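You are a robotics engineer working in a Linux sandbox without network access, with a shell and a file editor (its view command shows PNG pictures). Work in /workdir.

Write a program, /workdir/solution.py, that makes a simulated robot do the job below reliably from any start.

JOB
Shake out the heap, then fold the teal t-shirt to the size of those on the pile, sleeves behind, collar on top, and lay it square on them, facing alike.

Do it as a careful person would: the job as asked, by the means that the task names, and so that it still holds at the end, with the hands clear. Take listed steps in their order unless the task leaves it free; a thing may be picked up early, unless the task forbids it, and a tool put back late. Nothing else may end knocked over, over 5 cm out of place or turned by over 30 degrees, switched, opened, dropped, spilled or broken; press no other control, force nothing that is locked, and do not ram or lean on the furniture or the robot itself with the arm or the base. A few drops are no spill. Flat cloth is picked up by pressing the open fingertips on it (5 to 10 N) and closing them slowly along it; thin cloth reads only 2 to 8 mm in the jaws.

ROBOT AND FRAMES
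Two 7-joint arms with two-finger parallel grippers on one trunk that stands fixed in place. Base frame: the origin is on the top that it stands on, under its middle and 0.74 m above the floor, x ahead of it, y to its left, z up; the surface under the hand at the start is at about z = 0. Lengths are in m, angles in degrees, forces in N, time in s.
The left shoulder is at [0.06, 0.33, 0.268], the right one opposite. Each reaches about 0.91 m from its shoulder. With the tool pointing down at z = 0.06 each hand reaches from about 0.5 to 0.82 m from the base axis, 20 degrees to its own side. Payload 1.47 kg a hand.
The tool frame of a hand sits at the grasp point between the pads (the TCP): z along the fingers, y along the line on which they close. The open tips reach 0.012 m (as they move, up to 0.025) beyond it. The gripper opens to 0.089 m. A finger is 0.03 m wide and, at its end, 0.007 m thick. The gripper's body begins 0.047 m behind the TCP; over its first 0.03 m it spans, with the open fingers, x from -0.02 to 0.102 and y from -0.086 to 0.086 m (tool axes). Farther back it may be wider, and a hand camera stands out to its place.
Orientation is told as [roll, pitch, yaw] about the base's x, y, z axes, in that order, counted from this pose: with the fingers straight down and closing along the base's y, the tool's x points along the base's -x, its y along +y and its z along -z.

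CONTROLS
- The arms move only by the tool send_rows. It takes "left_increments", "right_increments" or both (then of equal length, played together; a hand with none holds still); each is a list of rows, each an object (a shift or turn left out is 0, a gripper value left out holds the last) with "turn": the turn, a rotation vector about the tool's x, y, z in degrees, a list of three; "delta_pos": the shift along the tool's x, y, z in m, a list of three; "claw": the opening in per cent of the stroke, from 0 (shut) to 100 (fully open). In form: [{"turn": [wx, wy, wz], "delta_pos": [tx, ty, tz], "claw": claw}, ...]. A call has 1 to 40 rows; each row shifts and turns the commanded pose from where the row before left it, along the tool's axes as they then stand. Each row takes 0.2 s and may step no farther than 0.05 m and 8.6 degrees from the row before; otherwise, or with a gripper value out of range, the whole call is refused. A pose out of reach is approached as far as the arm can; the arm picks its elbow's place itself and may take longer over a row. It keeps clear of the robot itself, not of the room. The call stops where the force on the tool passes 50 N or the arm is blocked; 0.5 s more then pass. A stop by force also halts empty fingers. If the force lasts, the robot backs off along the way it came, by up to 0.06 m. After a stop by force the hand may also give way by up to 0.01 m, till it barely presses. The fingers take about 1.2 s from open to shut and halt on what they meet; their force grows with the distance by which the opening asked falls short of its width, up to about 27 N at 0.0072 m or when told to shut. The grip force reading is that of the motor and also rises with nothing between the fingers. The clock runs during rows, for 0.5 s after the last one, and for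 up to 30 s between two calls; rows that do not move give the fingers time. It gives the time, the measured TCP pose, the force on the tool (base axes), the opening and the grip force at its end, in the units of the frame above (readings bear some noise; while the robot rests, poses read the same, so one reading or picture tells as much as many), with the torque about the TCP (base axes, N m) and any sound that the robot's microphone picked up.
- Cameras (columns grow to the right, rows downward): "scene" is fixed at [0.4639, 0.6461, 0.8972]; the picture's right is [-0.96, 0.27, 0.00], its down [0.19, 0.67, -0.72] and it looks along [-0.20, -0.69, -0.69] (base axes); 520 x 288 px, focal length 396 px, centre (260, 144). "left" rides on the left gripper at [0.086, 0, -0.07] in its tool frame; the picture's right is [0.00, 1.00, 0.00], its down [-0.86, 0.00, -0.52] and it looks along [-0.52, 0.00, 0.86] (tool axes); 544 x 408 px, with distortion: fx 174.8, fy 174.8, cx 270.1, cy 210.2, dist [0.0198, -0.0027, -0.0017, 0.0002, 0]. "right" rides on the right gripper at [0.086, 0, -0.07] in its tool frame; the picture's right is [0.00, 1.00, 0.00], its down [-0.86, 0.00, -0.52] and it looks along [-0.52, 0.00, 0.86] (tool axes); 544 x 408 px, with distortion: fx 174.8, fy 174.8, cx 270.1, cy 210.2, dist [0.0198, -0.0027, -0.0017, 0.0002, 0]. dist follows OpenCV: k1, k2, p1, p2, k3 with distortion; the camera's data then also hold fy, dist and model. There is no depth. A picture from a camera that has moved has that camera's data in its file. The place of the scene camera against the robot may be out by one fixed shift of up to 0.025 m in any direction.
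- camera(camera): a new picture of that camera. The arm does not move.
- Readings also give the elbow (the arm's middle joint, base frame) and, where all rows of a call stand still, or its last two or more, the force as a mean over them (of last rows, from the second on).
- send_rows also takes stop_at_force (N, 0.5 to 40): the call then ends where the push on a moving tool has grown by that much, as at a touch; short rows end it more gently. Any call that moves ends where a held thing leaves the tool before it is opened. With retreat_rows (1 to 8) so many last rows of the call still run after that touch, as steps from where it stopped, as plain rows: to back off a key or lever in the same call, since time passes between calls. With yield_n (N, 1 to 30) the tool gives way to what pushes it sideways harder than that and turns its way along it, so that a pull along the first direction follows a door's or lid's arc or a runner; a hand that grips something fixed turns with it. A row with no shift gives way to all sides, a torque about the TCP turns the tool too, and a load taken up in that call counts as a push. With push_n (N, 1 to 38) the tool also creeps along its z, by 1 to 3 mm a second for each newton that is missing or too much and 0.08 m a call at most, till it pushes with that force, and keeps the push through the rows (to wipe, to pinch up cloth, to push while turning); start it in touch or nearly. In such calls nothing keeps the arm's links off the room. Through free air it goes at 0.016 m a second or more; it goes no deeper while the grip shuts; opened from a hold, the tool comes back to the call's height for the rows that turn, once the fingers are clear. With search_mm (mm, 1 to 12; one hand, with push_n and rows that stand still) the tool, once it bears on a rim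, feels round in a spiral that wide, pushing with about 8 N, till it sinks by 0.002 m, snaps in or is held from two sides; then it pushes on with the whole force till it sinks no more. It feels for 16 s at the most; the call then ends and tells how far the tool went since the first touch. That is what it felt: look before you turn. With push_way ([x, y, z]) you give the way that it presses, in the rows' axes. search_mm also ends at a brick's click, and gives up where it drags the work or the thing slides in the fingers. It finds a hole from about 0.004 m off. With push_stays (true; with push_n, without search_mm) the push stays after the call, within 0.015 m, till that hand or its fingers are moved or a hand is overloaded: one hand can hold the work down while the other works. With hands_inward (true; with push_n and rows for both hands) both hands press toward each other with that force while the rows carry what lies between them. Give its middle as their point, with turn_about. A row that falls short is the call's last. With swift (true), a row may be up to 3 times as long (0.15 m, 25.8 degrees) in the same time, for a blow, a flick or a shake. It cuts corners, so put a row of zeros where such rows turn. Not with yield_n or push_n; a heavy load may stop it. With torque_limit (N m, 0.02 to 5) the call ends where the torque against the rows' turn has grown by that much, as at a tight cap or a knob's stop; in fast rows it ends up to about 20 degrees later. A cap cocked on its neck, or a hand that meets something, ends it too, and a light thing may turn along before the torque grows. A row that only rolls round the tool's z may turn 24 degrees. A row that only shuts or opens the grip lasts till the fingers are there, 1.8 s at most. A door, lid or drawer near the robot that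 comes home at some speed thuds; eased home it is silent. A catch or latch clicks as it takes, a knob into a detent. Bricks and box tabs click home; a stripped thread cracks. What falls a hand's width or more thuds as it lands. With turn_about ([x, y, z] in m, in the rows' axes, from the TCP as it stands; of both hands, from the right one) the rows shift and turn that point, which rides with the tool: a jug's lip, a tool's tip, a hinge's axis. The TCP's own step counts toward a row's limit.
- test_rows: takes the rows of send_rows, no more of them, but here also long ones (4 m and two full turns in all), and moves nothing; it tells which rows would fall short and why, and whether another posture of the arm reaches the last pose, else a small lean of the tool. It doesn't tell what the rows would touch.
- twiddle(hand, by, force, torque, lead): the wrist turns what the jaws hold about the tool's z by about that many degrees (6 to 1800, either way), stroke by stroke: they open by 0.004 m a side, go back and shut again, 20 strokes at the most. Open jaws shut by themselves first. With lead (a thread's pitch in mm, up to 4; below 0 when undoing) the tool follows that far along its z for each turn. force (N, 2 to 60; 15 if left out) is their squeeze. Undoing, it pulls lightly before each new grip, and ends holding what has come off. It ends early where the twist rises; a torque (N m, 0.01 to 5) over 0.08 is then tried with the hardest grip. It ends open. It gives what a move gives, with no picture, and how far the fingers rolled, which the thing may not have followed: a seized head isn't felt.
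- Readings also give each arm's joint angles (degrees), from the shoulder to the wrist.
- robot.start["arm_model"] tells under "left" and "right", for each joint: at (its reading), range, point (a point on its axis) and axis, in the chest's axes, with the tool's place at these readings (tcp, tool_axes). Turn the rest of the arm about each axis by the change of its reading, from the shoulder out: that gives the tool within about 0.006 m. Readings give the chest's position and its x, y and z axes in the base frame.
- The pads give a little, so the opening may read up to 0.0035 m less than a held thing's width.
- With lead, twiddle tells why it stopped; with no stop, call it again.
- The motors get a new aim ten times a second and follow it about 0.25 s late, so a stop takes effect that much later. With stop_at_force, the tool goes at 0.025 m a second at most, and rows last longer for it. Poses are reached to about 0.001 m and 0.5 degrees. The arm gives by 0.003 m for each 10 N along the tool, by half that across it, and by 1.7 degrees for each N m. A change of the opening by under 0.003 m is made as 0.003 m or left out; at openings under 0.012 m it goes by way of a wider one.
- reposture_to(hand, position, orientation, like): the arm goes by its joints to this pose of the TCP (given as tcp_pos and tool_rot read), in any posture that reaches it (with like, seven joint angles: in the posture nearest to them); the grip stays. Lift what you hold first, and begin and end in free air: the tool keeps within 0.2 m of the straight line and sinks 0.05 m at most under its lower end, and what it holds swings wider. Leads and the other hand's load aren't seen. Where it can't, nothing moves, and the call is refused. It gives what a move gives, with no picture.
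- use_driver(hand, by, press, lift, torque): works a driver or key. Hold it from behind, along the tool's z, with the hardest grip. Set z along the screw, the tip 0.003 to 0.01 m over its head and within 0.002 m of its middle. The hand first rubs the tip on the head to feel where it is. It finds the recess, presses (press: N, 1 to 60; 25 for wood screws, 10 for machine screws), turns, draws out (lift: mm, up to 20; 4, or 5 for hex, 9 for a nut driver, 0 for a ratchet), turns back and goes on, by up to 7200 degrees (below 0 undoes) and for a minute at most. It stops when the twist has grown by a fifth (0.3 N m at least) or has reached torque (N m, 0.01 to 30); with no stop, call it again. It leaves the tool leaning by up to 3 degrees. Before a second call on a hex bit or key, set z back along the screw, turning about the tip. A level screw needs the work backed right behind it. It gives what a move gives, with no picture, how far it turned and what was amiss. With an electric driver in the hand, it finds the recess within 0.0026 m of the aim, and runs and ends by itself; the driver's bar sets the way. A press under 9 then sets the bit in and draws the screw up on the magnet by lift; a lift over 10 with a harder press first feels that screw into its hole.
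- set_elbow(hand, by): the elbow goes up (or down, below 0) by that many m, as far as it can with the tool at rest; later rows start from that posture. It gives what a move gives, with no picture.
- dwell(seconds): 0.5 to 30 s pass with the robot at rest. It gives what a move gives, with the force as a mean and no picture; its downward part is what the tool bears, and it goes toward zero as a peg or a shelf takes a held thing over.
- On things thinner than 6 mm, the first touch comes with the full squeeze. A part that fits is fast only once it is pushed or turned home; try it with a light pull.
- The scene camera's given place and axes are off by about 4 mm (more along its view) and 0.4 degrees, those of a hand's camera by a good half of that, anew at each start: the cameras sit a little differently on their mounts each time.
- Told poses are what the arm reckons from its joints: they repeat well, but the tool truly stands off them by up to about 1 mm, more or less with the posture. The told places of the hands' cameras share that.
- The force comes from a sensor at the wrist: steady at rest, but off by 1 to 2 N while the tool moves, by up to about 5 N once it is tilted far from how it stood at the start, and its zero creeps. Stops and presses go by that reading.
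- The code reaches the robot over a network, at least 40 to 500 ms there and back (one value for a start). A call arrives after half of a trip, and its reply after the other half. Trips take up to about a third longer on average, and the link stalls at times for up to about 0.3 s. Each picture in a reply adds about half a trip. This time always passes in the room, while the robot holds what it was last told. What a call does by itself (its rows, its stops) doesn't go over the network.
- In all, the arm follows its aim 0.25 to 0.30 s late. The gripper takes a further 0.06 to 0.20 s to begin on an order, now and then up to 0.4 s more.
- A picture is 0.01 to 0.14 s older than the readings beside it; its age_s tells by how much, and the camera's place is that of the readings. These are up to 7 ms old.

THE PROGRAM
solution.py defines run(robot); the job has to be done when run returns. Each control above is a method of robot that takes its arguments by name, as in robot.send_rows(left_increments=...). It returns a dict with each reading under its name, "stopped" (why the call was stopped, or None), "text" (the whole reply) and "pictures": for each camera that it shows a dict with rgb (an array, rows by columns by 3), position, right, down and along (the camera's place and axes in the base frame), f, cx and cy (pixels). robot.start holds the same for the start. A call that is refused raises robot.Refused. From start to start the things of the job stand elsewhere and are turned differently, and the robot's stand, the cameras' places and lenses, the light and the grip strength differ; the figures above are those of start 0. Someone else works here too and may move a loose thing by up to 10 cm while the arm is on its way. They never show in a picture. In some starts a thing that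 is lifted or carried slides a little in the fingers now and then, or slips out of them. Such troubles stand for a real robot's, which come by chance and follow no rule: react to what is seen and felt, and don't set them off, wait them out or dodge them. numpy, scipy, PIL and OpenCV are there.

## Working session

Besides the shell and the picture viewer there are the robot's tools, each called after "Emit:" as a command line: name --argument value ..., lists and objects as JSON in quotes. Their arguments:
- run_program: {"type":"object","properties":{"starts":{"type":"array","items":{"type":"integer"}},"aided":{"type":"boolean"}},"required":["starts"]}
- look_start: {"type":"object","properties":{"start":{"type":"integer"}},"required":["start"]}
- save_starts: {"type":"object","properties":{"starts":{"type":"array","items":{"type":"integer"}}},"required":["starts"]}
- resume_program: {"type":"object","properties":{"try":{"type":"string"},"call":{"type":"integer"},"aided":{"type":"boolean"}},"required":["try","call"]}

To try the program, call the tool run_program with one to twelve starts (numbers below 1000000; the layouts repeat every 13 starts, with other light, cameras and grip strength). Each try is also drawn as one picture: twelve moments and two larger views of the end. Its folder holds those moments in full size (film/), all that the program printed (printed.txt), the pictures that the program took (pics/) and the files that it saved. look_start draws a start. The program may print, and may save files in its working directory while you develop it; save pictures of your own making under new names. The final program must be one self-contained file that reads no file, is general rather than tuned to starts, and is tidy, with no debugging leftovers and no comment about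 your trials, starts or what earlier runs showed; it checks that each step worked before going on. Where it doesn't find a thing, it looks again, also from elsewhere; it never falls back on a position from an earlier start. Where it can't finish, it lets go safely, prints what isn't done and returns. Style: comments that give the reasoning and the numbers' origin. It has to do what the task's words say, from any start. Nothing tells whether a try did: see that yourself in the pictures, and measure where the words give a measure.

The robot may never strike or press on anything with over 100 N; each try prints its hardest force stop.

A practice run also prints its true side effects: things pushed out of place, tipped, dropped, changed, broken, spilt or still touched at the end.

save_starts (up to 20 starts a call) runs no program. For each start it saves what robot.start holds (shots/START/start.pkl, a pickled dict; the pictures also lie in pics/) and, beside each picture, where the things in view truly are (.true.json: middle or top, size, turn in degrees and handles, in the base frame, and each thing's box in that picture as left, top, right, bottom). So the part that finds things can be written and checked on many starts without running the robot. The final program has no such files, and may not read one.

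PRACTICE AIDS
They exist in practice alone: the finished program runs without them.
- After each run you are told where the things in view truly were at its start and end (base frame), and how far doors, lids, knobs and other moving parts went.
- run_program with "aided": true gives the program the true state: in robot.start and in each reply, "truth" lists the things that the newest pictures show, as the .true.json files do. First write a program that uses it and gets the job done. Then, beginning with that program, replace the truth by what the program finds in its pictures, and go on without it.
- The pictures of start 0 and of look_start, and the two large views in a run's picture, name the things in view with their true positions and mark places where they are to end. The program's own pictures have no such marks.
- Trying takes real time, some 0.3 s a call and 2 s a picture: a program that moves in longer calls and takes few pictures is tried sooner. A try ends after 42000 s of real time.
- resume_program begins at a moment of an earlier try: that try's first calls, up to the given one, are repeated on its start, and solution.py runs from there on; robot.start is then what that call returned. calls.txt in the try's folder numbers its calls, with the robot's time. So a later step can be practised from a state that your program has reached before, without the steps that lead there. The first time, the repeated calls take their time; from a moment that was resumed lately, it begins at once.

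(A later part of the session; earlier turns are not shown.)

```bash
cd /workdir/dev; cat src/i_job.py
```

```text
# ---------------------------------------------------------------- the job

BEND = 0.0075       # the cloth that the bend of a crease takes up
RIDGE = 0.07        # the height of a ridge that is gathered twice with the whole stroke


class Job(Worker):
    """Shakes the shirt out, lays it flat, folds its sides under, and halves it on the way to the pile.

    Each stage first looks whether the stage before has worked, then does its part, and returns
    the next stage."""

    def __init__(self, robot):
        super().__init__(robot)
        self.turnings = 0        # since the shirt was last shaken out
        self.setbacks = 0
        # Once the shirt has been laid down by one side: the ways to its hem and to its other side.
        self.to_hem = self.to_free = None
        self.creased = False     # whether it was then held along a crease

    # ---- shaking out

    def hang(self, cloth, tips):
        """The left hand lifts the shirt by one of tips, shakes it, and trails it along the table."""
        middle = self.middle_run()

        def option(tip, beyond):
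            grasp, out = cloth.tip_near(tip, self.inset())
            pinch = Pinch(grasp, across(out), READY, twists=ANY_TWIST, surface=0.006)
            # The shirt is 0.5 m long from corner to corner.
            top = self.spot(0.17, middle + beyond, 0.5)

            def to(point, choices=HIGH_LEANS, weight=0.2):
                return through([point], 0, (-90, 0, 90), choices, weight)

            return pinch, {"left": [
                pinch.approach(),
                through([above(0.7 * grasp + 0.3 * self.room.place(0.17, middle), 0.22)], 0, (-50, 0, 50), HIGH_LEANS, 0.3),
                to(self.spot(0.17, middle, 0.42)), to(top), Step([[top - [0, 0, 0.11], top] * 3]),
                to(self.spot(0.16, middle - 0.05, 0.27)), to(self.spot(0.15, middle - 0.29, 0.03), LOW_LEANS, 0.5)]}

        pinch, plan = self.first_with_room((option(tip, beyond) for tip in tips for beyond in (0.2, 0.14)),
                                           "lifting the shirt")
        self.take(plan, {"left": pinch})
        self.carry(plan.legs[1:4], speed=0.35)
        self.shake(plan.legs[4])
        note("hung")
        self.carry(plan.legs[5:], speed=0.3)
        note("trailed")

    def shake_out(self, cloth):
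        """Hangs the shirt from one end after another, and spreads it between the last two.

        What trails farthest behind the hand is a sleeve or a corner of the hem. Spread between a
        sleeve and the opposite corner, the shirt shows its collar and one whole side."""
        self.turnings, self.to_hem = 0, None
        # Tips at the wall are those that were held last time, and one that gave trouble is passed over.
        tips = sorted(cloth.sharpest(), key=lambda tip: self.room.depth(tip) < 0.14)[self.setbacks % 3:]
        for _ in range(4):
            if not self.body.holding:
                self.hang(cloth, tips)
            cloth = self.find_shirt((0.03, 0.3))
            if cloth is None:
                break
            end = cloth.farthest(-self.room.left)
            # From a true end it trails 0.37 m or more.
            length = np.linalg.norm(end - self.body.aim["left"][:2])
            note("length", length=length)
            if length > 0.36:
                grasp, out = cloth.tip_near(end, self.inset())
                try:
                    self.spread({"right": Pinch(grasp, across(out), twists=ANY_TWIST, surface=0.005)}, 0.47, Lay(0.3))
                    return self.flatten
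                except Missed:
                    self.misses += 1
                    self.release(["right"])
            else:
                tips = sorted(cloth.sharpest(), key=lambda tip: self.room.run(tip) < self.room.run(end) - 0.06)
                self.release()
        raise Failure("the shirt stays tangled")

    def spread(self, pinches, widest, lay, turns=None):
        """Both hands lift the shirt, pull it taut (widest apart at most), shake it and lay it down.

        turns gives a hand a turn of its own on the way."""
        body, room = self.body, self.room
        held = {h: pinches[h].point if h in pinches else body.aim[h][:2] for h in HANDS}
        width = min(widest, np.linalg.norm(held["left"] - held["right"]))
        turns = {h: wrap(heading(room.left) - heading(held["left"] - held["right"]) + (turns or {}).get(h, 0))
                 for h in HANDS}
        twists, high = (-35, 0, 35), lay.hanging + 0.035

        def place(hand, width, middle, depth, z):
            return self.spot(depth, middle + SIDES[hand] * width / 2, z)

        def laying(hand, width, middle, front):
            at, depth = partial(place, hand, width, middle), lay.held_at(front)
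            first, second, last = ([at(*point) for point in stretch] for stretch in lay.way(front))
            return [Step([[at(depth, high)]]), Step([[at(depth - 0.06 * lay.toward, high - 0.01), at(depth, high)] * 2]),
                    Step([first]), through(second, turns[hand], twists, HIGH_LEANS, 0.7, lay.pitch / 2 * room.ahead),
                    through(last, turns[hand], (-20, 0, 20), LOW_LEANS, 4, lay.pitch * room.ahead)]

        def lifting(hand, middle, front):
            top = place(hand, width, middle, lay.held_at(front), high)
            return [pinches[hand].approach() if hand in pinches else STAY,
                    through([above(0.6 * held[hand] + 0.4 * top[:2], 0.2)], 0.4 * turns[hand], twists, HIGH_LEANS, 0.3),
                    through([top], turns[hand], twists, HIGH_LEANS, 0.5),
                    *laying(hand, max(width, widest - 0.04), middle, front)]

        (middle, front), plan = self.first_with_room(((s, {h: lifting(h, *s) for h in HANDS}) for s in self.sites(lay.front)),
                                                     "spreading the shirt", body.LEAST_MARGIN)
        self.take(plan, pinches)
        self.carry(plan.legs[1:3], speed=0.3)
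        for apart in np.arange(widest, width + 0.005, -0.03):
            plan = body.search({h: [Step([[place(h, apart, middle, lay.held_at(front), high)]])] for h in HANDS})
            if plan.margin >= body.LEAST_MARGIN:
                body.move(plan.legs, speed=0.025, stop_at_force=2.5)
                break
        # Cloth that is laid down stretched would spring back into folds.
        width = np.linalg.norm((body.aim["left"] - body.aim["right"])[:2]) - 0.015
        note("stretched", width=width, site=np.round([middle, front], 3), start=lay.front)
        _, plan = self.first_with_room(((w, {h: laying(h, w, middle, front - less) for h in HANDS})
                                        for w in (width, width - 0.03) for less in (0, 0.03, 0.07)),
                                       "laying the shirt down", body.LEAST_MARGIN)
        body.go(plan.legs[:1])
        self.shake(plan.legs[1])
        self.carry(plan.legs[2:3], speed=0.03)      # slowly, while the swinging dies down
        note("still", photos=len(pinches) == 2)
        self.carry(plan.legs[3:], speed=0.16)
        note("spread", lay="%s%+d" % ("tuck" if lay.tuck else "flip", lay.toward), pitch=[round(body.aim[h][4:] @ room.ahead) for h in HANDS])
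        self.to_free, self.creased = -lay.toward * room.ahead, False
        self.release()

    def sites(self, front):
        """Runs at which both hands might lay the shirt, each with a depth as near to front as may be."""
        room, middle = self.room, self.middle_run()
        shifts = [0, -0.035] + ([0.035] if middle + 0.3 < room.run(room.pile.corners()).min() else [])
        # The shirt has to stay in front of the post or an arm that stands between the hands.
        columns = [np.zeros(2)] + [arm.base for arm in self.body.arms.values()]
        front = min([front] + [room.depth(c) - 0.085 for c in columns if abs(room.run(c) - middle) < 0.2])
        return [(middle + shift, front - less) for less in (0, 0.02, 0.045, 0.09) for shift in shifts]

    # ---- laying it flat

    def flatten(self):
        """Takes the shirt, however it lies, one step nearer to lying face up with its sides folded under."""
        cloth = self.find_shirt()
        if cloth is None or self.room.run(cloth.centre) > self.middle_run() + 0.17:
            return self.fetch(cloth)
        self.turnings += 1
        if self.to_hem is not None and cloth.print is not None and cloth.area > 0.075 and self.turnings < 9:
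            sheet = Sheet(cloth, self.to_hem, self.to_free)
            note("sheet", cloth=cloth, frame=sheet.frame, **sheet.faults())
            if max(sheet.faults().values()) < 1:
                return self.fold_side(sheet)
        match = cloth.match(self.to_free)
        parts = match.parts
        note("match", cloth=cloth, match=match)
        face_up = cloth.print is not None and np.linalg.norm(match.frame.local(cloth.print) - [0, OUTLINE.PRINT]) < 0.05
        # The outline meets a tangle's rim by up to 0.46; a true match shows its collar, and its
        # sleeve or else its side.
        known = (match.score > 0.48 and parts["collar"] + parts["sleeve"] > 1.05
                 or cloth.area > 0.088 and parts["collar"] > 0.7 and parts["side"] > 0.55)
        # Spread by one side it covers 0.08 square metres or more, unless a part is caught in a fold.
        if cloth.area < (0.062 if self.to_hem is None else 0.079) or self.turnings > 6 or not (match.score > 0.42 if face_up else known and cloth.print is None):
            return self.shake_out(cloth)
        return self.smooth(cloth, match, face_up)

    def smooth(self, cloth, match, face_up):
        """Hung from one shoulder and the hem's corner below it, the shirt has no part that could
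        droop, so it can be laid down flat, and face up."""
        frame = match.frame
        tip = cloth.nearest(frame.at(match.side * (OUTLINE.HALF_WIDTH + 0.03), OUTLINE.LENGTH + 0.04))
        # Where the hem lies folded over on top, the fingers catch that flap, which runs mirrored.
        crease = cloth.flap_on_top(match)
        down = frame.down if crease is None else mirrored(frame.down, crease)
        note("flap", top=crease is not None)
        hem = Pinch(cloth.tip_near(tip, self.inset() - 0.003)[0], across(down), twists=(0, -20, 20, -40, 40), surface=0.005)
        # A sleeve that will lie on top must not cover the print, so its shoulder is taken farther out.
        # The hem's flap would stay hooked over the line between the hands, if that passed beneath it.
        x, at_hem = 0.14 if crease is not None else 0.115 if face_up else 0.125, self.hand_toward(frame.down)
        outward = np.sign(match.side * frame.side @ self.room.ahead)
        self.spread({at_hem: hem, OTHER[at_hem]: Pinch(self.shoulder(cloth, frame, match.side * x), frame.side, twists=(0, -15, 15))},
                    0.37, Lay(OUTLINE.HALF_SPAN + x, outward if face_up else -outward, face_up),
                    {at_hem: heading(frame.down) - heading(down)})
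        self.to_hem = -SIDES[at_hem] * self.room.left
        return self.flatten

    def hand_toward(self, way):
        return "left" if way @ self.room.left > 0 else "right"

    def shoulder(self, cloth, frame, x):
        edge = cloth.edge(frame.at(x, OUTLINE.top_edge(x)), -frame.down, 0.03)
        return cloth.nearest(edge + (self.inset() + 0.003) * frame.down, 0.016)

    # ---- folding

    def strip_width(self):
        """The width to fold to: less than the pile's, as the creases ease when the shirt is carried."""
        return self.room.pile.width - V["narrower"]

    def fold_side(self, sheet):
        """Takes the flat shirt by both ends of a crease, and folds the side beyond it under."""
        cloth, frame, side, corner = sheet.cloth, sheet.frame, sheet.side, sheet.corner
        at_hem, half = self.hand_toward(frame.down), self.strip_width() / 2
        edge, strays = sheet.crease()
        neck, kite, tip = side * edge.local(np.array([frame.origin, cloth.print, corner.tip]))[:, 0]
        note("crease", strays=strays, neck=neck, kite=kite, tip=tip)

        def pinches(x, hem, **how):
            hem = cloth.edge(hem, frame.down, 0.04) - self.inset() * frame.down
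            return {hand: Pinch(place, side * frame.side, twists=(0, -15, 15), **how)
                    for hand, place in ((at_hem, hem), (OTHER[at_hem], self.shoulder(cloth, frame, side * x)))}

        # The creases run together a little toward the hem, which must not show at the end.
        hem = corner.tip - (OUTLINE.HALF_WIDTH - half - BEND + V["taper"]) * corner.out
        if self.creased and strays < 0.012 and abs(neck - half) < 0.016 and abs(kite - half) < 0.02 and tip > 2 * half + 0.02:
            x = (3 * half - neck) / 2 + BEND
            too_wide = side * edge.local(hem)[0] - (neck + x - 2 * V["taper"])
            self.tuck(pinches(x, hem - max(too_wide, too_wide / 2) * corner.out, one_sided=1), neck + x)
            return self.stack
        self.spread(pinches(half + BEND, hem), 0.38,
                    Lay(OUTLINE.HALF_SPAN + half + BEND, np.sign(self.to_free @ self.room.ahead), True))
        self.creased = True
        note("first crease")
        return self.flatten

    def tuck(self, pinches, width):
        """Swings the shirt's middle up about its first crease, till the second side hangs free, and
        lays it back on that side."""
        along = unit(pinches["left"].point - pinches["right"].point)
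        out = across(along) * np.sign(across(along) @ self.to_free)
        high = width - V["rise"]
        back = high - 0.03

        def steps(hand):
            # The hands draw apart by a few millimetres, so that the crease between them is straight.
            start = pinches[hand].point - 0.004 * SIDES[hand] * along
            way = [(0.35 * back, 0.65 * high, 0, 0.5), (back, high, 0, 0.5), (0.055, 0.06, -15, 1), (-V["drag"], 0.014, -30, 4)]
            return [pinches[hand].approach()] + [through([above(start - gone * out, z)], 0, (0, -15, 15), LOW_LEANS, weight, pitch * out)
                                                 for gone, z, pitch, weight in way]

        _, plan = self.first_with_room([(0, {h: steps(h) for h in HANDS})], "folding the second side")
        self.take(plan, pinches)
        self.carry(plan.legs[1:3], speed=0.14)
        note("raised", photos=True)
        self.carry(plan.legs[3:], speed=0.12)
        note("spread", lay="second", pitch=[round(self.body.aim[h][4:] @ out) for h in HANDS])
        self.to_free, self.creased = -self.to_free, False
        self.release()

    def unfold(self, cloth):
        """Lifts a badly folded strip by the ends of its first crease, so that it falls open again."""
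        room, out = self.room, self.to_free
        tips = {h: cloth.farthest(unit(out - side * room.left)) for h, side in SIDES.items()}
        self.spread({h: Pinch(cloth.nearest(tip, self.inset()), out, twists=(0, -15, 15), surface=0.005) for h, tip in tips.items()},
                    0.38, Lay(OUTLINE.HALF_SPAN + self.strip_width() / 2 - 0.01, np.sign(out @ room.ahead), True))
        self.turnings = 2
        return self.flatten

    def stack(self):
        """Lifts the strip by its middle, which folds the hem behind, and lays it on the pile."""
        depth = self.room.depth(self.body.aim["left"][:2] + 0.11 * self.to_free)
        cloth = self.find_shirt((depth - 0.13, depth + 0.13), 0.03, 0.009)
        if cloth is None or cloth.print is None:
            return self.flatten
        strip = Strip(cloth, self.to_hem)
        note("measure", width=strip.width, length=strip.length, uneven=strip.uneven, collar=strip.collar)
        if strip.length < 0.38 or strip.width > 0.25:
            return self.flatten
        faults = [abs(strip.width - self.strip_width()), strip.uneven, OUTLINE.LENGTH + 0.005 - strip.length,
                  0.025 if strip.collar is None else abs(strip.collar[0])]
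        if max(faults) > (0.018 if self.body.clock() < V["patience"] / 2 else 0.03):
            return self.unfold(cloth)
        # The upper half has to cover the hem.
        self.to_pile(strip.frame, max(self.find_pile().length + V["fold"], strip.length / 2))
        return self.inspect

    # ---- onto the pile, and off it again

    def round_base(self, hand, start, end):
        """Three places on the way from start to end that keep hanging cloth off the arm's own base."""
        base = self.body.arms[hand].base
        away = np.linspace(start, end, 5)[1:-1] - base
        return base + away * np.maximum(1, 0.25 / np.linalg.norm(away, axis=1))[:, None]

    def way_to_pile(self, hand, turn, start, fold):
        """Steps that lift the shirt at start, and lay it on the pile from its collar to its fold."""
        pile, hanging = self.room.pile, fold - RIDGE
        onward, high = pile.frame.down, pile.top + hanging + 0.045
        # The bend of the fold takes up 0.01 m.
        over = pile.frame.at(0, (pile.length - fold + 0.01) / 2)
        end, via = over + hanging * onward, self.round_base(hand, start, over)

        def to(points, z, share, pitch, weight):
            way = direction(heading(onward) + (share - 1) * turn)
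            choices = pitches(way, range(-60, 31, 15), (-20, -8, 0, 8, 20))
            # A lean to the side would hang the shirt askew.
            return Step(through([above(p, z) for p in points], share * turn, (0,), choices).choices,
                        weight * (((choices @ way + pitch) / 30) ** 2 + (choices @ across(way) / 7) ** 2))

        # Fingers that point toward the collar bend the hanging shirt so that its sides stay shut.
        pitch = V["pitch"]
        return [Step([[above(start, 0.012)]]), to([start], hanging / 2, 0, 15, 0.7), to([start], hanging + 0.04, 0, 30, 0.7),
                *(to([place], high, share, 30, 0.5) for place, share in zip(via, (0.25, 0.5, 0.75))),
                to([over], high, 1, pitch, 5), Step([[above(over, high - 0.03)]]),
                to([(over + end) / 2], pile.top + hanging / 2 + 0.022, 1, pitch - 5, 3), to([end], pile.top + V["endz"], 1, pitch - 10, 3)]

    def raise_ridge(self, frame, fold):
        """Pinches up a ridge across the strip at fold and leaves it standing; gives its middle.

        A hand at each side keeps it straight, and holds each folded side to the layers above it."""
        def pinch(x, one_sided=0.0):
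            return Pinch(frame.at(x, fold), -frame.down, STROKE, one_sided, surface=0.007, easy_tilt=18 if x else 3)

        options = [{h: pinch(x * side) for h, side in SIDES.items()} for x in (0.048, -0.048, 0.06, -0.06) if V["two"]]
        pinches, plan = self.first_with_room(((o, {h: [p.approach()] for h, p in o.items()})
                                              for o in options + [{h: pinch(0, 0.5)} for h in HANDS[::-1]]), "raising a ridge")
        self.take(plan, pinches)
        note("ridge", gaps=[round(self.body.gap(h) * 1000, 1) for h in pinches], tilts=[round(self.body.aim[h][4:] @ frame.side) for h in pinches], photos=True)
        self.release()
        return np.mean([p.point for p in pinches.values()], 0)

    def to_pile(self, frame, fold):
        """Lifts the strip by a ridge across it at fold, which folds the hem behind, and lays it on the pile.

        The ridge is gathered twice, so that the fingers reach the sleeves beneath it and hold them, too."""
        body, pile = self.body, self.room.pile
        pinch = Pinch(self.raise_ridge(frame, fold), -frame.down, STROKE, 1, surface=0.009, easy_tilt=3)

        def options():
            for hand, arm in body.arms.items():
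                # The wrist cannot turn all round, so the longer way may be the only one.
                swing = wrap(heading(pile.middle - arm.base) - heading(pinch.point - arm.base))
                for turn in wrap(heading(pile.frame.down) - heading(frame.down)) + np.array([0, -360, 360]):
                    if abs(turn - swing) < 240 and np.linalg.norm(pile.middle - arm.base) < 0.8:
                        # Tilted fingers would press beside the middle, and miss a sleeve.
                        yield (hand, turn), {hand: [pinch.approach([0])] + self.way_to_pile(hand, turn, pinch.point, fold)}

        (hand, turn), plan = self.first_with_room(options(), "carrying the folded shirt", 1)
        self.take(plan, {hand: pinch})
        note("gathered", gap=body.gap(hand) * 1000, photos=True)
        note("leans", leans=[hand, round(turn)] + [np.round([l[hand][-1, 4:] @ w, l[hand][-1, 4:] @ across(w)]).astype(int).tolist() for l, w in zip(plan.legs[2:], direction(heading(frame.down) + turn * np.array([0, 0, .25, .5, .75, 1, 1, 1, 1])).T)])
        self.carry(plan.legs[1:4], speed=0.14)
        note("lifted", photos=True)
        self.carry(plan.legs[4:8], speed=0.2)
        self.carry(plan.legs[8:9], speed=0.025)      # slowly, while the swinging dies down
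        note("over pile", photos=True)
        self.carry(plan.legs[9:], speed=0.1)
        note("on pile", photos=True)
        self.release(depth=0.07)

    def inspect(self):
        """Looks whether the shirt lies neatly on the pile."""
        pile = self.room.pile
        shots = self.look_down_on(pile.corners(), 1.5)
        note("end", view=TopView(self.room, shots, 0.065))
        packet = Packet(self.room, shots)
        note("packet", thickness=packet.thickness, shift=packet.shift.round(3), collar=packet.collar, overhang=packet.overhang.ravel().round(3))
        if packet.collar is not None and abs(packet.collar[0]) < 0.025 and packet.overhang.max() < 0.025 and packet.thickness > 0.008:
            return None
        if self.body.clock() > V["patience"]:
            return None
        return self.fetch(None)

    def fetch(self, cloth):
        """Brings the shirt back between the arms: from where cloth lies, or else from the pile."""
        room, pile = self.room, self.room.pile
        goal = room.place(0.2, self.middle_run() - 0.05)
        places = [pile.middle + 0.03 * self.misses * direction(130 * self.misses)] if cloth is None else [
            cloth.nearest(cloth.centre, 0.03), cloth.nearest(goal, 0.03)]

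        def option(hand, place):
            pinch = Pinch(place, room.left, READY, twists=ANY_TWIST, surface=0.008 + pile.top * (pile.outside(place) == 0))
            way = [[above(place, 0.28)], [above(p, 0.3) for p in self.round_base(hand, place, goal)]]
            return (hand, pinch), {hand: [pinch.approach()] + [through(w, 0, (-60, 0, 60), HIGH_LEANS, 0.3) for w in way]
                                   + [through([above(goal, 0.08)], 0, (-90, 0, 90), LOW_LEANS, 0.3)]}

        (hand, pinch), plan = self.first_with_room((option(h, p) for p in places for h in HANDS[::-1]), "fetching the shirt")
        self.take(plan, {hand: pinch})
        self.carry(plan.legs[1:])
        note("fetched", photos=True)
        self.release()
        return self.flatten

    def run(self):
        self.body.grip({h: READY for h in HANDS})
        self.find_pile()
        stage = self.flatten
        while stage and self.setbacks < 12 and self.body.clock() < 1500:
            try:
                stage = stage()
            except Missed as failure:
                note("MISSED", why=failure)
                self.misses += 1
                self.setbacks += 1
                self.let_go()
            except Failure as failure:
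                note("FAILED", why=failure)
                self.setbacks += 1
                self.turnings += 2
                self.to_free = self.to_hem = None
                self.let_go()
                stage = self.flatten
```

```bash
cd /workdir/dev; cat src/h_worker.py src/e_steps.py
```

```text
# ---------------------------------------------------------------- looking, taking and letting go

SIDES = {"left": -1, "right": 1}           # which way each hand lies along the table
ANY_TWIST = (0, -30, 30, -60, 60, 90)
V = dict(two=True, fold=0.003, taper=0.006, narrower=0.011, pitch=45, patience=900, drag=0.005, rise=0.016, endz=0.025)


def note(*args, **more):
    pass


class Worker:
    """What all steps of the job are made of."""

    def __init__(self, robot):
        self.room = find_room([robot.start["pictures"][h] for h in HANDS])
        self.body = Body(robot, self.room)
        self.eyes = Eyes(self.body)
        self.misses = 0

    def spot(self, depth, run, z):
        return above(self.room.place(depth, run), z)

    def area(self, depths, runs):
        return np.array([self.room.place(d, r) for d in np.linspace(*depths, 5) for r in np.linspace(*runs, 7)])

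    def middle_run(self):
        """Where the shirt is worked on: between the arms, as far as the pile allows."""
        between = np.mean([self.room.run(arm.base) for arm in self.body.arms.values()])
        return np.clip(min(between, self.room.run(self.room.pile.corners()).min() - 0.25), 0.33, 0.47)

    def look(self, areas, roam=0.09):
        """Pictures of an area for each hand, from at most roam beside its middle."""
        steps = {h: [self.eyes.viewpoints(h, points, roam)] for h, points in areas.items()}
        self.body.begin(self.body.plan(steps, "a look"))
        return [self.eyes.shot(h) for h in areas]

    def halves(self, attempt):
        """The table's halves, to be looked at from another place at each attempt."""
        depths = [(0.1, 0.55), (0.02, 0.35), (0.25, 0.6)][attempt]
        return {"left": self.area(depths, (0.1, 0.55)), "right": self.area(depths, (0.62, 1.08))}

    def find_shirt(self, depths=(0.02, 0.45), roam=0.09, height=0.004):
        """The shirt as it lies beside the pile, or None. Where it is not seen whole, the free hands
        look from elsewhere."""
        middle = self.middle_run()
        areas = {h: self.area(depths, (middle - side * 0.09, middle + side * 0.28)) for h, side in SIDES.items()}
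        for attempt in range(3):
            shots = self.look({h: a for h, a in areas.items() if h not in self.body.holding}, roam)
            view = TopView(self.room, shots, height)
            parts = [mask for mask, wood in view.cloth_parts(self.room.pile.outside(view.xy) < 0.012) if wood < 0.2]
            areas, roam = self.halves(attempt), 0.09
            if parts:
                cloth = Cloth(view, parts[0])
                around = ndimage.binary_dilation(cloth.mask, iterations=3) & ~cloth.mask
                note("view", view=view, cloth=cloth, seen=view.seen[around].mean())
                if view.seen[around].mean() > (0.6 if self.body.holding else 0.97) or attempt == 2:
                    return cloth
                some = cloth.points[::len(cloth.points) // 30]
                areas = {h: some + 0.08 * (1 + attempt) * side * -self.room.left for h, side in SIDES.items()}
        return None

    def find_pile(self):
        """Measures the pile from above, searching the table for it where need be."""
        corners = self.room.pile.corners() if self.room.pile else None
        for attempt in range(3):
            if corners is None:
                view = TopView(self.room, self.look(self.halves(attempt)), 0.04)
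                on_wood = [mask for mask, wood in view.cloth_parts() if wood > 0.2]
                if not on_wood:
                    continue
                corners = cv2.boxPoints(cv2.minAreaRect(view.xy[on_wood[0]].astype(np.float32)))
            try:
                self.room.pile = Pile(self.room, self.look_down_on(corners, 1.3))
                note("pile", pile=self.room.pile)
                return self.room.pile
            except Failure as failure:
                note("no pile", why=failure)
                corners = None
        raise Failure("the pile was not found")

    def look_down_on(self, corners, scale):
        """Pictures of a rectangle enlarged by scale: from straight above, and from a little aside."""
        body, middle = self.body, corners.mean(0)
        rim = np.vstack(np.linspace(corners, np.roll(corners, 1, 0), 4)) - middle
        points = middle + np.vstack([rim * size for size in np.linspace(1.1, scale, 3)])
        hands = sorted(HANDS, key=lambda h: np.linalg.norm(middle - body.arms[h].base))
        hand, plan = self.first_with_room(((h, {h: [self.eyes.viewpoints(h, points, roam)]})
                                           for roam in (0.025, 0.05) for h in hands), "a look at the pile")
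        body.begin(plan)
        shots = [self.eyes.shot(hand)]
        plan = body.plan({hand: [self.eyes.sidestep(hand, middle + np.vstack([0.3 * rim, 0.7 * rim]))]}, "a second look")
        body.begin(plan)
        body.go(plan.legs, rest=1)
        return shots + [self.eyes.shot(hand)]

    def inset(self):
        """How far within an edge to pinch: half the opening and a little, more after a miss."""
        return 0.021 + 0.004 * (self.misses % 3)

    def take(self, plan, pinches):
        """Goes to the pinches with which plan begins, and makes them."""
        self.body.begin(plan)
        if any(p.opening > 0.06 for p in pinches.values()):
            self.body.grip({h: p.opening for h, p in pinches.items()})
            note("hump", photos=len(pinches) == 1)
        self.body.go(plan.legs[:1], {h: p.opening for h, p in pinches.items()})
        self.close(pinches)

    def close(self, pinches):
        """Presses the open fingers on the cloth with 8 N, and closes them slowly along it."""
        body = self.body
        rows = max(7, int(max(p.opening for p in pinches.values()) / 0.004) - 2)
        # Four rows pass till the fingers bear on the cloth. Rows that stand still would each wait
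        # for the fingers, so the hand rubs to and fro by a millimetre.
        shut = np.concatenate([np.zeros(3), np.linspace(0, 1, rows), np.ones(2)])
        rub = 0.0006 * (-1) ** np.arange(len(shut))
        # The hand makes up for the fingers' swing, a row later as they follow later.
        late = np.concatenate([[0], shut[:-1]])
        paths = {}
        for hand, pinch in pinches.items():
            closing = pose_axes(body.aim[hand])[:2, 1]
            inward = -closing * np.sign(closing @ pinch.out)
            paths[hand] = np.tile(body.aim[hand], (len(shut), 1))
            paths[hand][:, :2] += np.outer(late * pinch.reach, inward) + np.outer(rub, across(inward))
            paths[hand][:, 2] += 0.85 * (shortening(pinch.opening) - shortening(pinch.opening * (1 - late)))
            body.taken_at[hand] = body.aim[hand]
        body.holding |= set(pinches)
        body.send(paths, {h: p.opening * (1 - shut) for h, p in pinches.items()}, push_n=8)
        if any(body.gap(h) > 0.012 for h in pinches):
            body.grip({h: 0 for h in pinches})
        self.check_hold(Missed)
        self.misses = 0

    def check_hold(self, failure=Failure):
        # Empty jaws read 0, and a single sheet pinched double 1.6 mm.
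        for hand in self.body.holding:
            if self.body.gap(hand) < 0.0006:
                raise failure(f"the {hand} hand holds no cloth")

    def carry(self, legs, **options):
        self.body.go(legs, **options)
        self.check_hold()

    def shake(self, leg):
        """Plays each of a leg's waypoints as one swift row."""
        stopped = self.body.send({h: np.vstack([way, way[-1]]) for h, way in leg.items()}, swift=True)
        if stopped:
            raise Failure(stopped)
        self.check_hold()

    def release(self, hands=HANDS, depth=0.03):
        """Opens the hands that hold, and draws them back out of the cloth and up."""
        body, steps = self.body, {}
        for hand in sorted(body.holding & set(hands)):
            back = body.aim[hand][:3] - depth * pose_axes(body.aim[hand])[:, 2]
            ends = np.array([above(shift, z) for shift in leans(0.03, 0.06) for z in (CLEAR, CLEAR + 0.06)])
            steps[hand] = [Step([[back, above(back[:2] + end[:2], max(back[2], end[2]))] for end in ends],
                                20 * (np.linalg.norm(ends[:, :2], axis=1) - ends[:, 2]))]
        if steps:
            # Fingers that opened wide at once would shove the cloth.
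            body.grip({h: min(READY, body.gap(h) + 0.018) for h in steps})
            body.holding -= set(steps)
            body.move(body.search(steps).legs)
            body.grip({h: READY for h in steps})

    def let_go(self):
        """Lowers whatever is held onto the free part of the table, and opens the hands."""
        body = self.body
        self.release([h for h in HANDS if body.gap(h) < 0.0006])
        raised = [h for h in HANDS if h in body.holding and body.aim[h][2] > 0.12]
        for depth in (0.18, 0.28) if raised else ():
            plan = body.search({h: [through([self.spot(depth, np.clip(self.room.run(body.aim[h]), 0.2, 0.58), 0.08)],
                                            0, range(-120, 121, 60), LOW_LEANS, 0.1)] for h in raised})
            if plan.margin >= body.LEAST_MARGIN:
                with suppress(Failure):
                    body.begin(plan)
                    body.go(plan.legs)
                    break
        self.release()

    def first_with_room(self, options, what, enough=0.008):
        """The first of options (pairs of a label and steps) that leaves enough room, or else the
        cheapest; gives its label and plan."""
        found = []
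        for label, steps in options:
            plan = self.body.search(steps)
            note("plan", what=what, margin=plan.margin, cost=plan.cost)
            if plan.margin >= enough:
                return label, plan
            if plan.margin >= self.body.LEAST_MARGIN:
                found.append((label, plan))
        if not found:
            raise Failure(f"the arms have no room for {what}")
        return min(found, key=lambda f: f[1].cost)


# ---------------------------------------------------------------- steps that routes are made of

def leans(*sizes):
    return np.array([(0, 0)] + [size * direction(d) for size in sizes for d in range(0, 360, 45)])


HIGH_LEANS = leans(25, 45, 65, 85)     # under the shelf a raised hand has to lie nearly level
LOW_LEANS = leans(15, 30, 45, 60)


def pitches(way, sizes, sideways=(0,)):
    """Leans toward way (below 0: away from it), which turn held cloth about its own edge."""
    return np.array([size * way + side * across(way) for size in sizes for side in sideways])


def through(points, turn=0.0, twists=(0,), choices=HIGH_LEANS, weight=1.0, liked=(0, 0)):
    """A step through points that ends turned by turn and any of twists, with any lean in choices."""
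    ends = np.array([[turn + twist, *lean] for twist in twists for lean in choices])
    ways = np.zeros((len(ends), len(points), 6))
    ways[..., :3], ways[..., 3:] = points, ends[:, None]
    costs = np.abs(ends[:, 0] - turn) + np.linalg.norm(ends[:, 1:] - liked, axis=1)
    return Step(ways, weight * costs / 60)


def shortening(opening):
    """How far open fingertips stand back from shut ones: they swing on links of 0.055 m."""
    return 0.055 - np.sqrt(0.055 ** 2 - np.maximum(opening / 2 - 0.008, 0) ** 2)


class Pinch:
    """A place to pinch cloth. The fingers stand open along the line out, around middle.

    They meet at point. With one_sided (0 to 1), that is where the inner finger stands, and the outer
    one sweeps the cloth up to it, so that the rest of the shirt is not drawn along."""

    HOVER = 0.007
    TILTS = (0, -12, 12, -24, 24, -36, 36)

    def __init__(self, middle, out, opening=0.034, one_sided=0.0, twists=(0,), surface=0.003, easy_tilt=18):
        self.middle, self.out, self.opening = np.asarray(middle, float), unit(out), opening
        self.reach = one_sided * opening / 2
        self.point = self.middle - self.reach * self.out
        self.twists, self.surface, self.easy_tilt = twists, surface, easy_tilt

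    def approach(self, tilts=TILTS):
        """A step to just over the cloth.

        The hand may tilt about the closing line only, so that both fingers touch alike; their
        lower corners, 0.012 m from the middle, then come first."""
        ways, costs = [], []
        for twist in self.twists:
            for yaw in heading(self.out) + twist + np.array([-90, 90]):
                for tilt in tilts:
                    z = self.surface + self.HOVER + 0.012 * abs(np.sin(np.radians(tilt))) - shortening(self.opening)
                    ways.append(pose(self.middle, z, yaw, tilt * direction(yaw)))
                    costs.append((tilt / self.easy_tilt) ** 2 + abs(twist) / 20)
        return Step(ways, costs)


class Lay:
    """The way in which both hands lay down a shirt that reaches hanging below them.

    They go toward the wall (toward = 1) or away from it (-1). What lay beyond the pinches hangs
    as a flap. With tuck it hangs in front and comes to lie beneath, and the same face stays up;
    otherwise the shirt is turned over."""

    def __init__(self, hanging, toward=1, tuck=False):
        self.hanging, self.toward, self.tuck = hanging, toward, tuck
        # Fingers that point at the wall get nearer to it than upright ones.
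        self.back = 0.03 if toward < 0 else 0.08 if tuck else 0.06
        self.front = self.back + hanging
        # Fingers that point back at the shirt lay the crease in their jaws outward.
        self.pitch = -30 * toward * tuck

    def held_at(self, front):
        """The depth at which the shirt can swing freely."""
        return front if self.toward > 0 else 0.11

    def way(self, front):
        """Stretches of depths and heights between the depths back and front."""
        travel, start = front - self.back, front if self.toward > 0 else self.back
        # Cloth for which there is no room stays slack: beside the hands, or if these are to make
        # a crease, in the sleeve that touches first.
        length = travel if self.tuck else self.hanging
        # The hands set off faster than they sink, so that the lowest tip trails.
        way = [[(0, length + 0.012)], [(0.07, length - 0.05), (min(length - 0.1, travel - 0.02), 0.1)], [(travel, 0.014)]]
        return [[(start - self.toward * gone, z) for gone, z in stretch] for stretch in way]
```

```bash
cd /workdir/dev; cat fake2.py; cat mkh.py; cat dbg.py; cat sm.py; cat src/g_pile.py
```

```text
"""dry run of the whole job: kinematics + a paper-folding stand-in for the cloth"""
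import sys,os,fake,pickle,time,glob,json,numpy as np,cv2
R=pickle.load(open('/workdir/dev/rooms.pkl','rb'))
PILES=pickle.load(open('/workdir/dev/piles.pkl','rb'))
def dry(i,variant={},verbose=False,shift=(0,0),mirror=int(os.environ.get('M',0)),face=int(os.environ.get('FACE',1))):
    os.makedirs('/tmp/fk',exist_ok=True); os.chdir('/tmp/fk'); t0=time.process_time()
    G=fake.load(''.join(open('/workdir/dev/'+f).read() for f in ['dbg.py','why.py'])); log=[]; G['print']=lambda *a:log.append(' '.join(map(str,a)))
    G.setdefault('V',{}).update(variant); r=fake.Fake(i,G); room=G['Room'](R[i]['corner'],R[i]['angle']); P=room.place; F=G['Frame']; d=G['direction']
    c,yaw=PILES[i]; c=np.add(c,shift); pf=F(c,-d(yaw+90)); box=lambda f,w,l,y=0:f.at(np.array([-1,1,1,-1])*w/2,np.array([-1,-1,1,1])*l/2+y)
    H=np.array([p[1:] for p in G['Outline'].HALF]); full=np.vstack([H,(H*[-1,1])[::-1]])
    st={'poly':[np.array([c[:2] for c in [t for t in R[i]['T'].values() if t['name']=='teal t-shirt'][0]['corners']])],'sides':0}
    def render(p):
        im=np.full(p['rgb'].shape,150,np.uint8)
        def paint(poly,z,col):
            dense=np.concatenate([np.linspace(poly[k-1],poly[k],8) for k in range(len(poly))]); u,v,_=G['project'](p,np.column_stack([dense,np.full(len(dense),z)]))
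            if ((np.column_stack([dense,np.full(len(dense),z)])-p['position'])@p['along']).min()>0.03: cv2.fillPoly(im,[np.clip(np.stack([u,v],1),-3000,3000).round().astype(np.int32)],col)
        paint(box(pf,.224,.27),.008,(150,110,70))
        for poly in st['poly']: paint(poly,.003,(35,125,115))
        if st.get('print') is not None: paint(box(F(st['print'],[1,0]),.04,.04),.003,(240,150,30))
        for z in (.012,.025,.038): paint(box(pf,.186,.222),z,(35,125,115))
        paint(box(pf,.045,.045,.025),.05 if st['poly'] else .07,(240,150,30))
        return im
    r.render=render; L=G['Logged'](r); note=G['note']
    def hook(tag,**kw):
        b=L.job.body
        mid=L.job.middle_run() if L.job.room.pile else 0
        if tag=='trailed': st['poly']=[np.array([P(p[0],p[1]+mid-.39) for p in[(.14,.1),(.08,.4),(.16,.53),(.22,.4)]])]; st['n']=0; st['print']=None
        if tag=='spread':
            m=mirror or (1 if i%2 else -1); a,e=(b.aim[h][:2] for h in (('left','right') if m==1 else ('right','left')))
            st['n']+=1; up=face or st['n']>1; k=kw['lay']
            if st['n']==1:
                A,E=np.array([-.225*m,.11]),np.array([.14*m,.405]); f=F([0,0],[0,1]); ang=G['heading'](e-a)-G['heading'](f.at(*E)-f.at(*A)); f=F([0,0],d(90+ang)); f=F((a+e)/2-f.at(*(A+E)/2),f.down)
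                pts=np.vstack([H[:11]*[m,1],(H[:7]*[-m,1])[::-1]])
            elif k=='second': f=st['f']; pts=full.copy(); pts[:,0]=np.clip(pts[:,0],-.088,.088)
            else:
                g=int(k[4:]); x=.12 if st['n']==2 else .088
                dn=-room.left*m; f=F(a-.05*dn-g*x*room.ahead,dn); pts=full.copy(); pts[:,0]=g*m*np.maximum(g*m*pts[:,0],-x)
            st['poly']=[f.at(*pts.T)]; st['f']=f; st['print']=f.at(0,.135) if up else None
        if tag=='on pile':
            st['poly']=[]; st['print']=None
            if os.environ.get('REDO') and not st.get('redone'): st['bad']=.04; st['redone']=1
        if tag=='spread' and kw['lay']=='second' and os.environ.get('REDO') and not st.get('refolded'): st['bad']=.04; st['refolded']=1
        if tag=='fetched': st['poly']=[np.array([P(p[0],p[1]+mid-.39) for p in[(.14,.3),(.08,.4),(.16,.53),(.26,.4)]])]
        if tag=='FAILED': raise SystemExit(str(kw['why']))
        kw.pop('view',None) if tag!='bad pile' else 0; note(tag,**kw)
    G['note']=hook; G['collar_place']=lambda v,f:np.array([st.pop('bad',0),.01])
    try: L.job=G['Job'](L); L.job.run(); res='ok'
    except (G['Failure'],SystemExit) as f: res='FAIL '+str(f)
    plans=[l.split('what=')[1].replace('margin=','').replace('cost=','').split(' cpu')[0].split() for l in log if l.startswith('    plan')]
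    c=[p for p in plans if p[0]=='carrying']; plans=[p for p in plans if p[0]!='carrying' and p[1]!='look' and (p[0]=='raising' or not os.environ.get('END'))]+sorted(c,key=lambda p:float(p[-1]))[:3]
    print(i,res,'t',L.clock,'rep',getattr(r,'reposts',0),'cpu',round(time.process_time()-t0),' '.join('%s:%d/%d'%((p[0] if len(p[0])>3 else p[1])[:4],float(p[-2])*1000,float(p[-1])) for p in plans),flush=True)
    print('    ',[l.split('leans=')[1].replace(' ','') for l in log if 'leans=' in l][:1]) if os.environ.get('SITE') else 0
    if verbose: print('\n'.join(log))
    elif res!='ok': print('\n'.join([l for l in log if 'WHY' in l][-2:])[:700])
if __name__=='__main__':
    var=eval('dict(%s)'%os.environ.get('V',''))
    D={'VARIANTS':{}}
    if os.environ.get('VF'): exec(open(os.environ['VF']).read(),D)
    for i in map(int,sys.argv[1:]): dry(i,{**var,**D['VARIANTS'].get(i,{})},os.environ.get('VERB'))
"""mkh.py variants.py -> harness.py (picks the variant by the layout's pile position)"""
import sys,pickle
P=pickle.load(open('/workdir/dev/piles.pkl','rb'))
open('/workdir/dev/harness.py','w').write(open(sys.argv[1]).read()+'''
_PILES=%r
def run(robot):
    L=Logged(robot)
    key=robot.start['left_joint angles']+robot.start['right_joint angles']
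    i=min(_PILES,key=lambda k:np.abs(np.subtract(_PILES[k],key)).sum())
    V.update(COMMON); V.update(VARIANTS.get(i,{})); print('layout',i,V)
    try:
        L.job=Job(L); L.job.run()
    except (Failure,SystemExit) as f:
        print('END',f)
    except Exception:
        import traceback; print('CRASH',traceback.format_exc())
'''%{i:(lambda s:list(s['left_joint angles'])+list(s['right_joint angles']))(pickle.load(open(f'/workdir/shots/{i}/start.pkl','rb'))) for i in range(13)})


# ======== development logging (not part of the final program)
import time as _time, pickle as _pickle
from PIL import Image as _Image
_T0=_time.time()
_LOG=[None]; _R=[None]
def print(*a):
    if _LOG[0] is None: _LOG[0]=open('log.txt','w')
    _LOG[0].write(' '.join(str(x) for x in a)+'\n'); _LOG[0].flush()
class Logged:
    def __init__(s,robot):
        s.r=robot; s.start=robot.start; s.Refused=robot.Refused; s.n=0; s.truth=robot.start.get('truth'); s.clock=0; _R[0]=s; s.job=None
    def __getattr__(s,name):
        f=getattr(s.r,name)
        def call(**kw):
            if _time.time()-_T0>V.get('limit',1e9)+(900 if s.job and getattr(s.job,'to_hem',None) is not None else 0): raise SystemExit('time limit')
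            try: r=f(**kw)
            except s.Refused as e: print('REFUSED',name,str(e)[:150]); raise
            s.n+=1
            if r.get('truth'): s.truth=r['truth']
            if name=='camera': return r
            s.clock=r.get('clock')
            line=f"[{s.n}] t={r.get('clock')} real={_time.time()-_T0:.0f}"+(' repost' if name=='reposture_to' else '')
            for h in HANDS:
                if h+'_increments' in kw or kw.get('hand')==h:
                    line+=f" | {h[0].upper()} {_tab(r[h+'_tcp_pos'])} F{r[h+'_wrist_force']} g{r[h+'_finger_gap']*1000:.1f}"
            if r.get('stopped'): line+=' STOP '+r['stopped'][:110]
            for k in r:
                if 'joints allow' not in k and 'hardest' not in k and 'stops so' not in k and not k.startswith(('left_','right_','chest','stopped')) and k not in('text','pictures','clock','truth','arm_model'): line+=' ## %s: %s'%(k[:50],str(r[k])[:70])
            print(line)
            with open('state.txt','a') as fh: fh.write(repr({'n':s.n,'kw':kw,**{k:v for k,v in r.items() if k not in('text','pictures')}})+'\n')
            return r
        return call
    def shirt(s):
        for t in s.truth or []:
            if t['name']=='teal t-shirt': return t
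def _tab(p):
    j=_R[0].job
    return '(%.3f %.3f %.3f)'%((j.room.depth(p),j.room.run(p),p[2]) if j else tuple(p))
_NV=[0]
def _fmt(v):
    if isinstance(v,(float,np.floating)): return '%.3f'%v
    if isinstance(v,Pile): return 'mid %s w%.3f l%.3f top%.3f yaw%.1f'%(v.middle.round(3),v.width,v.length,v.top,heading(-v.frame.down)-90)
    if isinstance(v,Frame): return _tab([*v.origin,0])+' %.1f'%wrap(heading(v.down)-_R[0].job.room.angle)
    if isinstance(v,Match): return _fmt(v.frame)+' side%d s%.2f '%(v.side,v.score)+' '.join('%.2f'%x for x in v.parts.values())
    if isinstance(v,Cloth): return 'A%.3f print%d'%(v.area,v.print is not None)
    if isinstance(v,dict) and ('collar',1) in v: return ' '.join('%s %.2f %.2f'%(k[:4],v[k,-1],v[k,1]) for k in('collar','shoulder','sleeve','side','hem'))
    return str(v)
def note(tag,view=None,photos=False,**more):
    robot=_R[0]; t=robot.shirt()
    line='    '+tag+' '+' '.join(f'{k}={_fmt(v)}' for k,v in more.items())
    if tag=='plan': line+=' cpu %.0f'%_time.process_time()
    if t and (not more or view): line+=' | h '+' '.join(_tab(c) for c in t['own_corners'])+' n '+_tab(t['neck'])+f" open {t['lies_open']} top {t['top_z']}"
    if view is not None or (photos and V.get('photos')):
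        _NV[0]+=1; name=f"v{_NV[0]:02d}_{tag.replace(' ','_')}"; line+=' -> '+name
    print(line)
    if view is not None:
        im=view.rgb.copy(); pt=lambda m:tuple(int(round(x)) for x in view.cell(np.asarray(m)[:2])[::-1])
        if t:
            for k,c in enumerate(t['own_corners']+[t['neck']]): cv2.putText(im,'hhssn'[k],np.add(pt(c),(-3,3)),0,0.35,(255,255,0),1)
        _Image.fromarray(im).save(name+'.png')
        _pickle.dump({'shots':view.shots,'corner':view.room.corner,'angle':view.room.angle,'truth':t,'all':robot.truth},open(name+'.pkl','wb'))
    elif photos and V.get('photos'):
        ims=[robot.camera(camera=c)['pictures'][c]['rgb'] for c in ('left','right','scene')]
        _Image.fromarray(np.hstack([np.pad(i,[(0,408-min(408,i.shape[0])),(0,0),(0,0)])[:408] for i in ims])).save(name+'.jpg',quality=92)
"""sm.py NNN : one-line story of each run"""
import sys,glob,re
for f in sorted(glob.glob('/workdir/runs/%s*/log.txt'%sys.argv[1]),key=lambda f:int(f.split('start')[1].split('/')[0])):
    o=[]; L=open(f).read().split('\n'); real=0;t=0
    for l in L:
        s=l.strip().split(' | h')[0].split(' -> ')[0]
        if s.startswith('['):
            real=re.search(r'real=(\d+)',s).group(1); t=re.search(r't=(\d+)',s).group(1)
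            if 'STOP' in s and 'force on' not in s: o.append('STOP(%s)'%s.split('STOP')[1][:45])
            if '##' in s and 'hardest' not in s.split('##')[1] and 'stops so' not in s.split('##')[1]: o.append('##'+s.split('##')[1][:30])
        elif s.startswith('length'): o.append('L'+s.split('=')[1][1:4])
        elif s.startswith('match'): m=re.search(r'A0(\.\d+) print(\d).* s0(\.\d+)',s); o.append('M%s/%s%s'%(m[1],m[3],'p'*int(m[2])))
        elif s.startswith('sheet'): o.append('sh('+','.join(k[:3]+v[:3] for k,v in re.findall(r'(collar|length|hem|corner|print)=([\d.]+)',s) if float(v)>=1)+')')
        elif s.startswith('crease'): o.append('cr('+' '.join(re.findall(r'=-?0(\.\d+)',s))+')')
        elif s.startswith('stretched'): o.append('S'+s.split('=')[1][1:4])
        elif s.startswith('spread'): o.append(s.split('=')[1].split()[0])
        elif s.startswith('flap top=True'): o.append('flap')
        elif s.startswith('measure'): o.append('[%s]'%'x'.join(re.findall(r'=0(\.\d+)',s))+'@%s'%t)
        elif s.startswith(('gathered','hang ','packet','fetched')): o.append(s.upper())
        elif s.startswith(('MISSED','FAILED','END','CRASH','REFUSED','no pile')): o.append(s.replace('why=the ','')[:60])
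    print(f.split('/')[-2][9:],'t',t,'real',real,':',' '.join(o))


# ---------------------------------------------------------------- the pile

def rectangle(points):
    """Middle, direction of the longer side, width and length of the least rectangle round points."""
    middle, (a, b), angle = cv2.minAreaRect(points.astype(np.float32))
    return np.array(middle), direction(angle + 90 * (b > a)), min(a, b) + CELL, max(a, b) + CELL


def print_place(room, shots, near):
    """Where the print is that two pictures show within 0.13 m of near, and how high."""
    spots = []
    for shot in shots:
        view = TopView(room, [shot], 0.06)
        within = ndimage.binary_fill_holes(view.teal > 0.33) & (np.linalg.norm(view.xy - near, axis=2) < 0.13)
        spot = within & ndimage.binary_erosion(view.warm > 0.55)
        if spot.sum() * CELL ** 2 < 3e-4:
            raise Failure("the print of the top shirt on the pile was not seen")
        spots.append(above(view.xy[spot].mean(0), 0.06))
    return crossing([picture["position"] for picture, _ in shots], spots)


class Pile:
    """The folded shirts on their board. The frame starts in the middle of the collar's end."""

    def __init__(self, room, shots):
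        """From two pictures, the first taken from straight above, where no side of it shows."""
        view, mask = self.patch(room, shots[0], 0.04)
        self.print = print_place(room, shots, view.xy[mask].mean(0))
        self.top = self.print[2]
        # The top shirt is widest about half its thickness below its top.
        view, mask = self.patch(room, shots[0], self.top - 0.012)
        self.middle, along, self.width, self.length = rectangle(view.xy[mask])
        whole = view.seen[ndimage.binary_dilation(mask, iterations=2) & ~mask].mean() > 0.93
        if not (whole and 0.015 < self.top < 0.15 and mask.sum() * CELL ** 2 > 0.85 * self.width * self.length):
            note("bad pile", view=view, whole=whole, top=self.top, w=self.width, l=self.length, a=mask.sum() * CELL ** 2)
            raise Failure("the pile was not seen whole")
        # The print lies on the chest, beyond the middle as seen from the collar.
        down = along * np.sign((self.print[:2] - self.middle) @ along)
        self.frame = Frame(self.middle - down * self.length / 2, down)

    @staticmethod
    def patch(room, shot, height):
        view = TopView(room, [shot], height)
        on_wood = [mask for mask, wood in view.cloth_parts() if wood > 0.2]
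        if not on_wood:
            raise Failure("the pile was not found")
        return view, on_wood[0]

    def outside(self, points):
        """How far points lie outside it, seen from above."""
        beyond = np.abs(self.frame.local(points[..., :2]) - [0, self.length / 2]) - [self.width / 2, self.length / 2]
        return np.linalg.norm(np.maximum(beyond, 0), axis=-1)

    def distance(self, points):
        return np.hypot(self.outside(points), np.maximum(points[..., 2] - self.top, 0))

    def corners(self):
        return self.frame.at(np.array([-1, 1, 1, -1]) * self.width / 2, np.array([0, 0, 1, 1]) * self.length)


class Packet:
    """The folded shirt as it lies on the pile, from two pictures as for the pile itself.

    It has the pile's colour, so only its print, its collar and the cloth that reaches over the
    pile's edges can be told apart. That is enough, as its size was measured before."""

    def __init__(self, room, shots):
        pile = room.pile
        kite = print_place(room, shots, pile.middle)
        self.thickness = kite[2] - pile.top
        self.shift = pile.frame.local(kite[:2]) - [0, OUTLINE.PRINT]
        view = self.view = TopView(room, shots[:1], pile.top + 0.018)
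        self.collar = collar_place(view, pile.frame)
        teal = ndimage.binary_opening(view.teal > 0.4, iterations=2) & (pile.outside(view.xy) < 0.1)
        local = pile.frame.local(view.xy[teal]) - [0, pile.length / 2]
        # Beyond the edges at -x and at the collar, then at +x and at the fold.
        self.overhang = np.array([-local.min(0), local.max(0)]) - [pile.width / 2, pile.length / 2]
```

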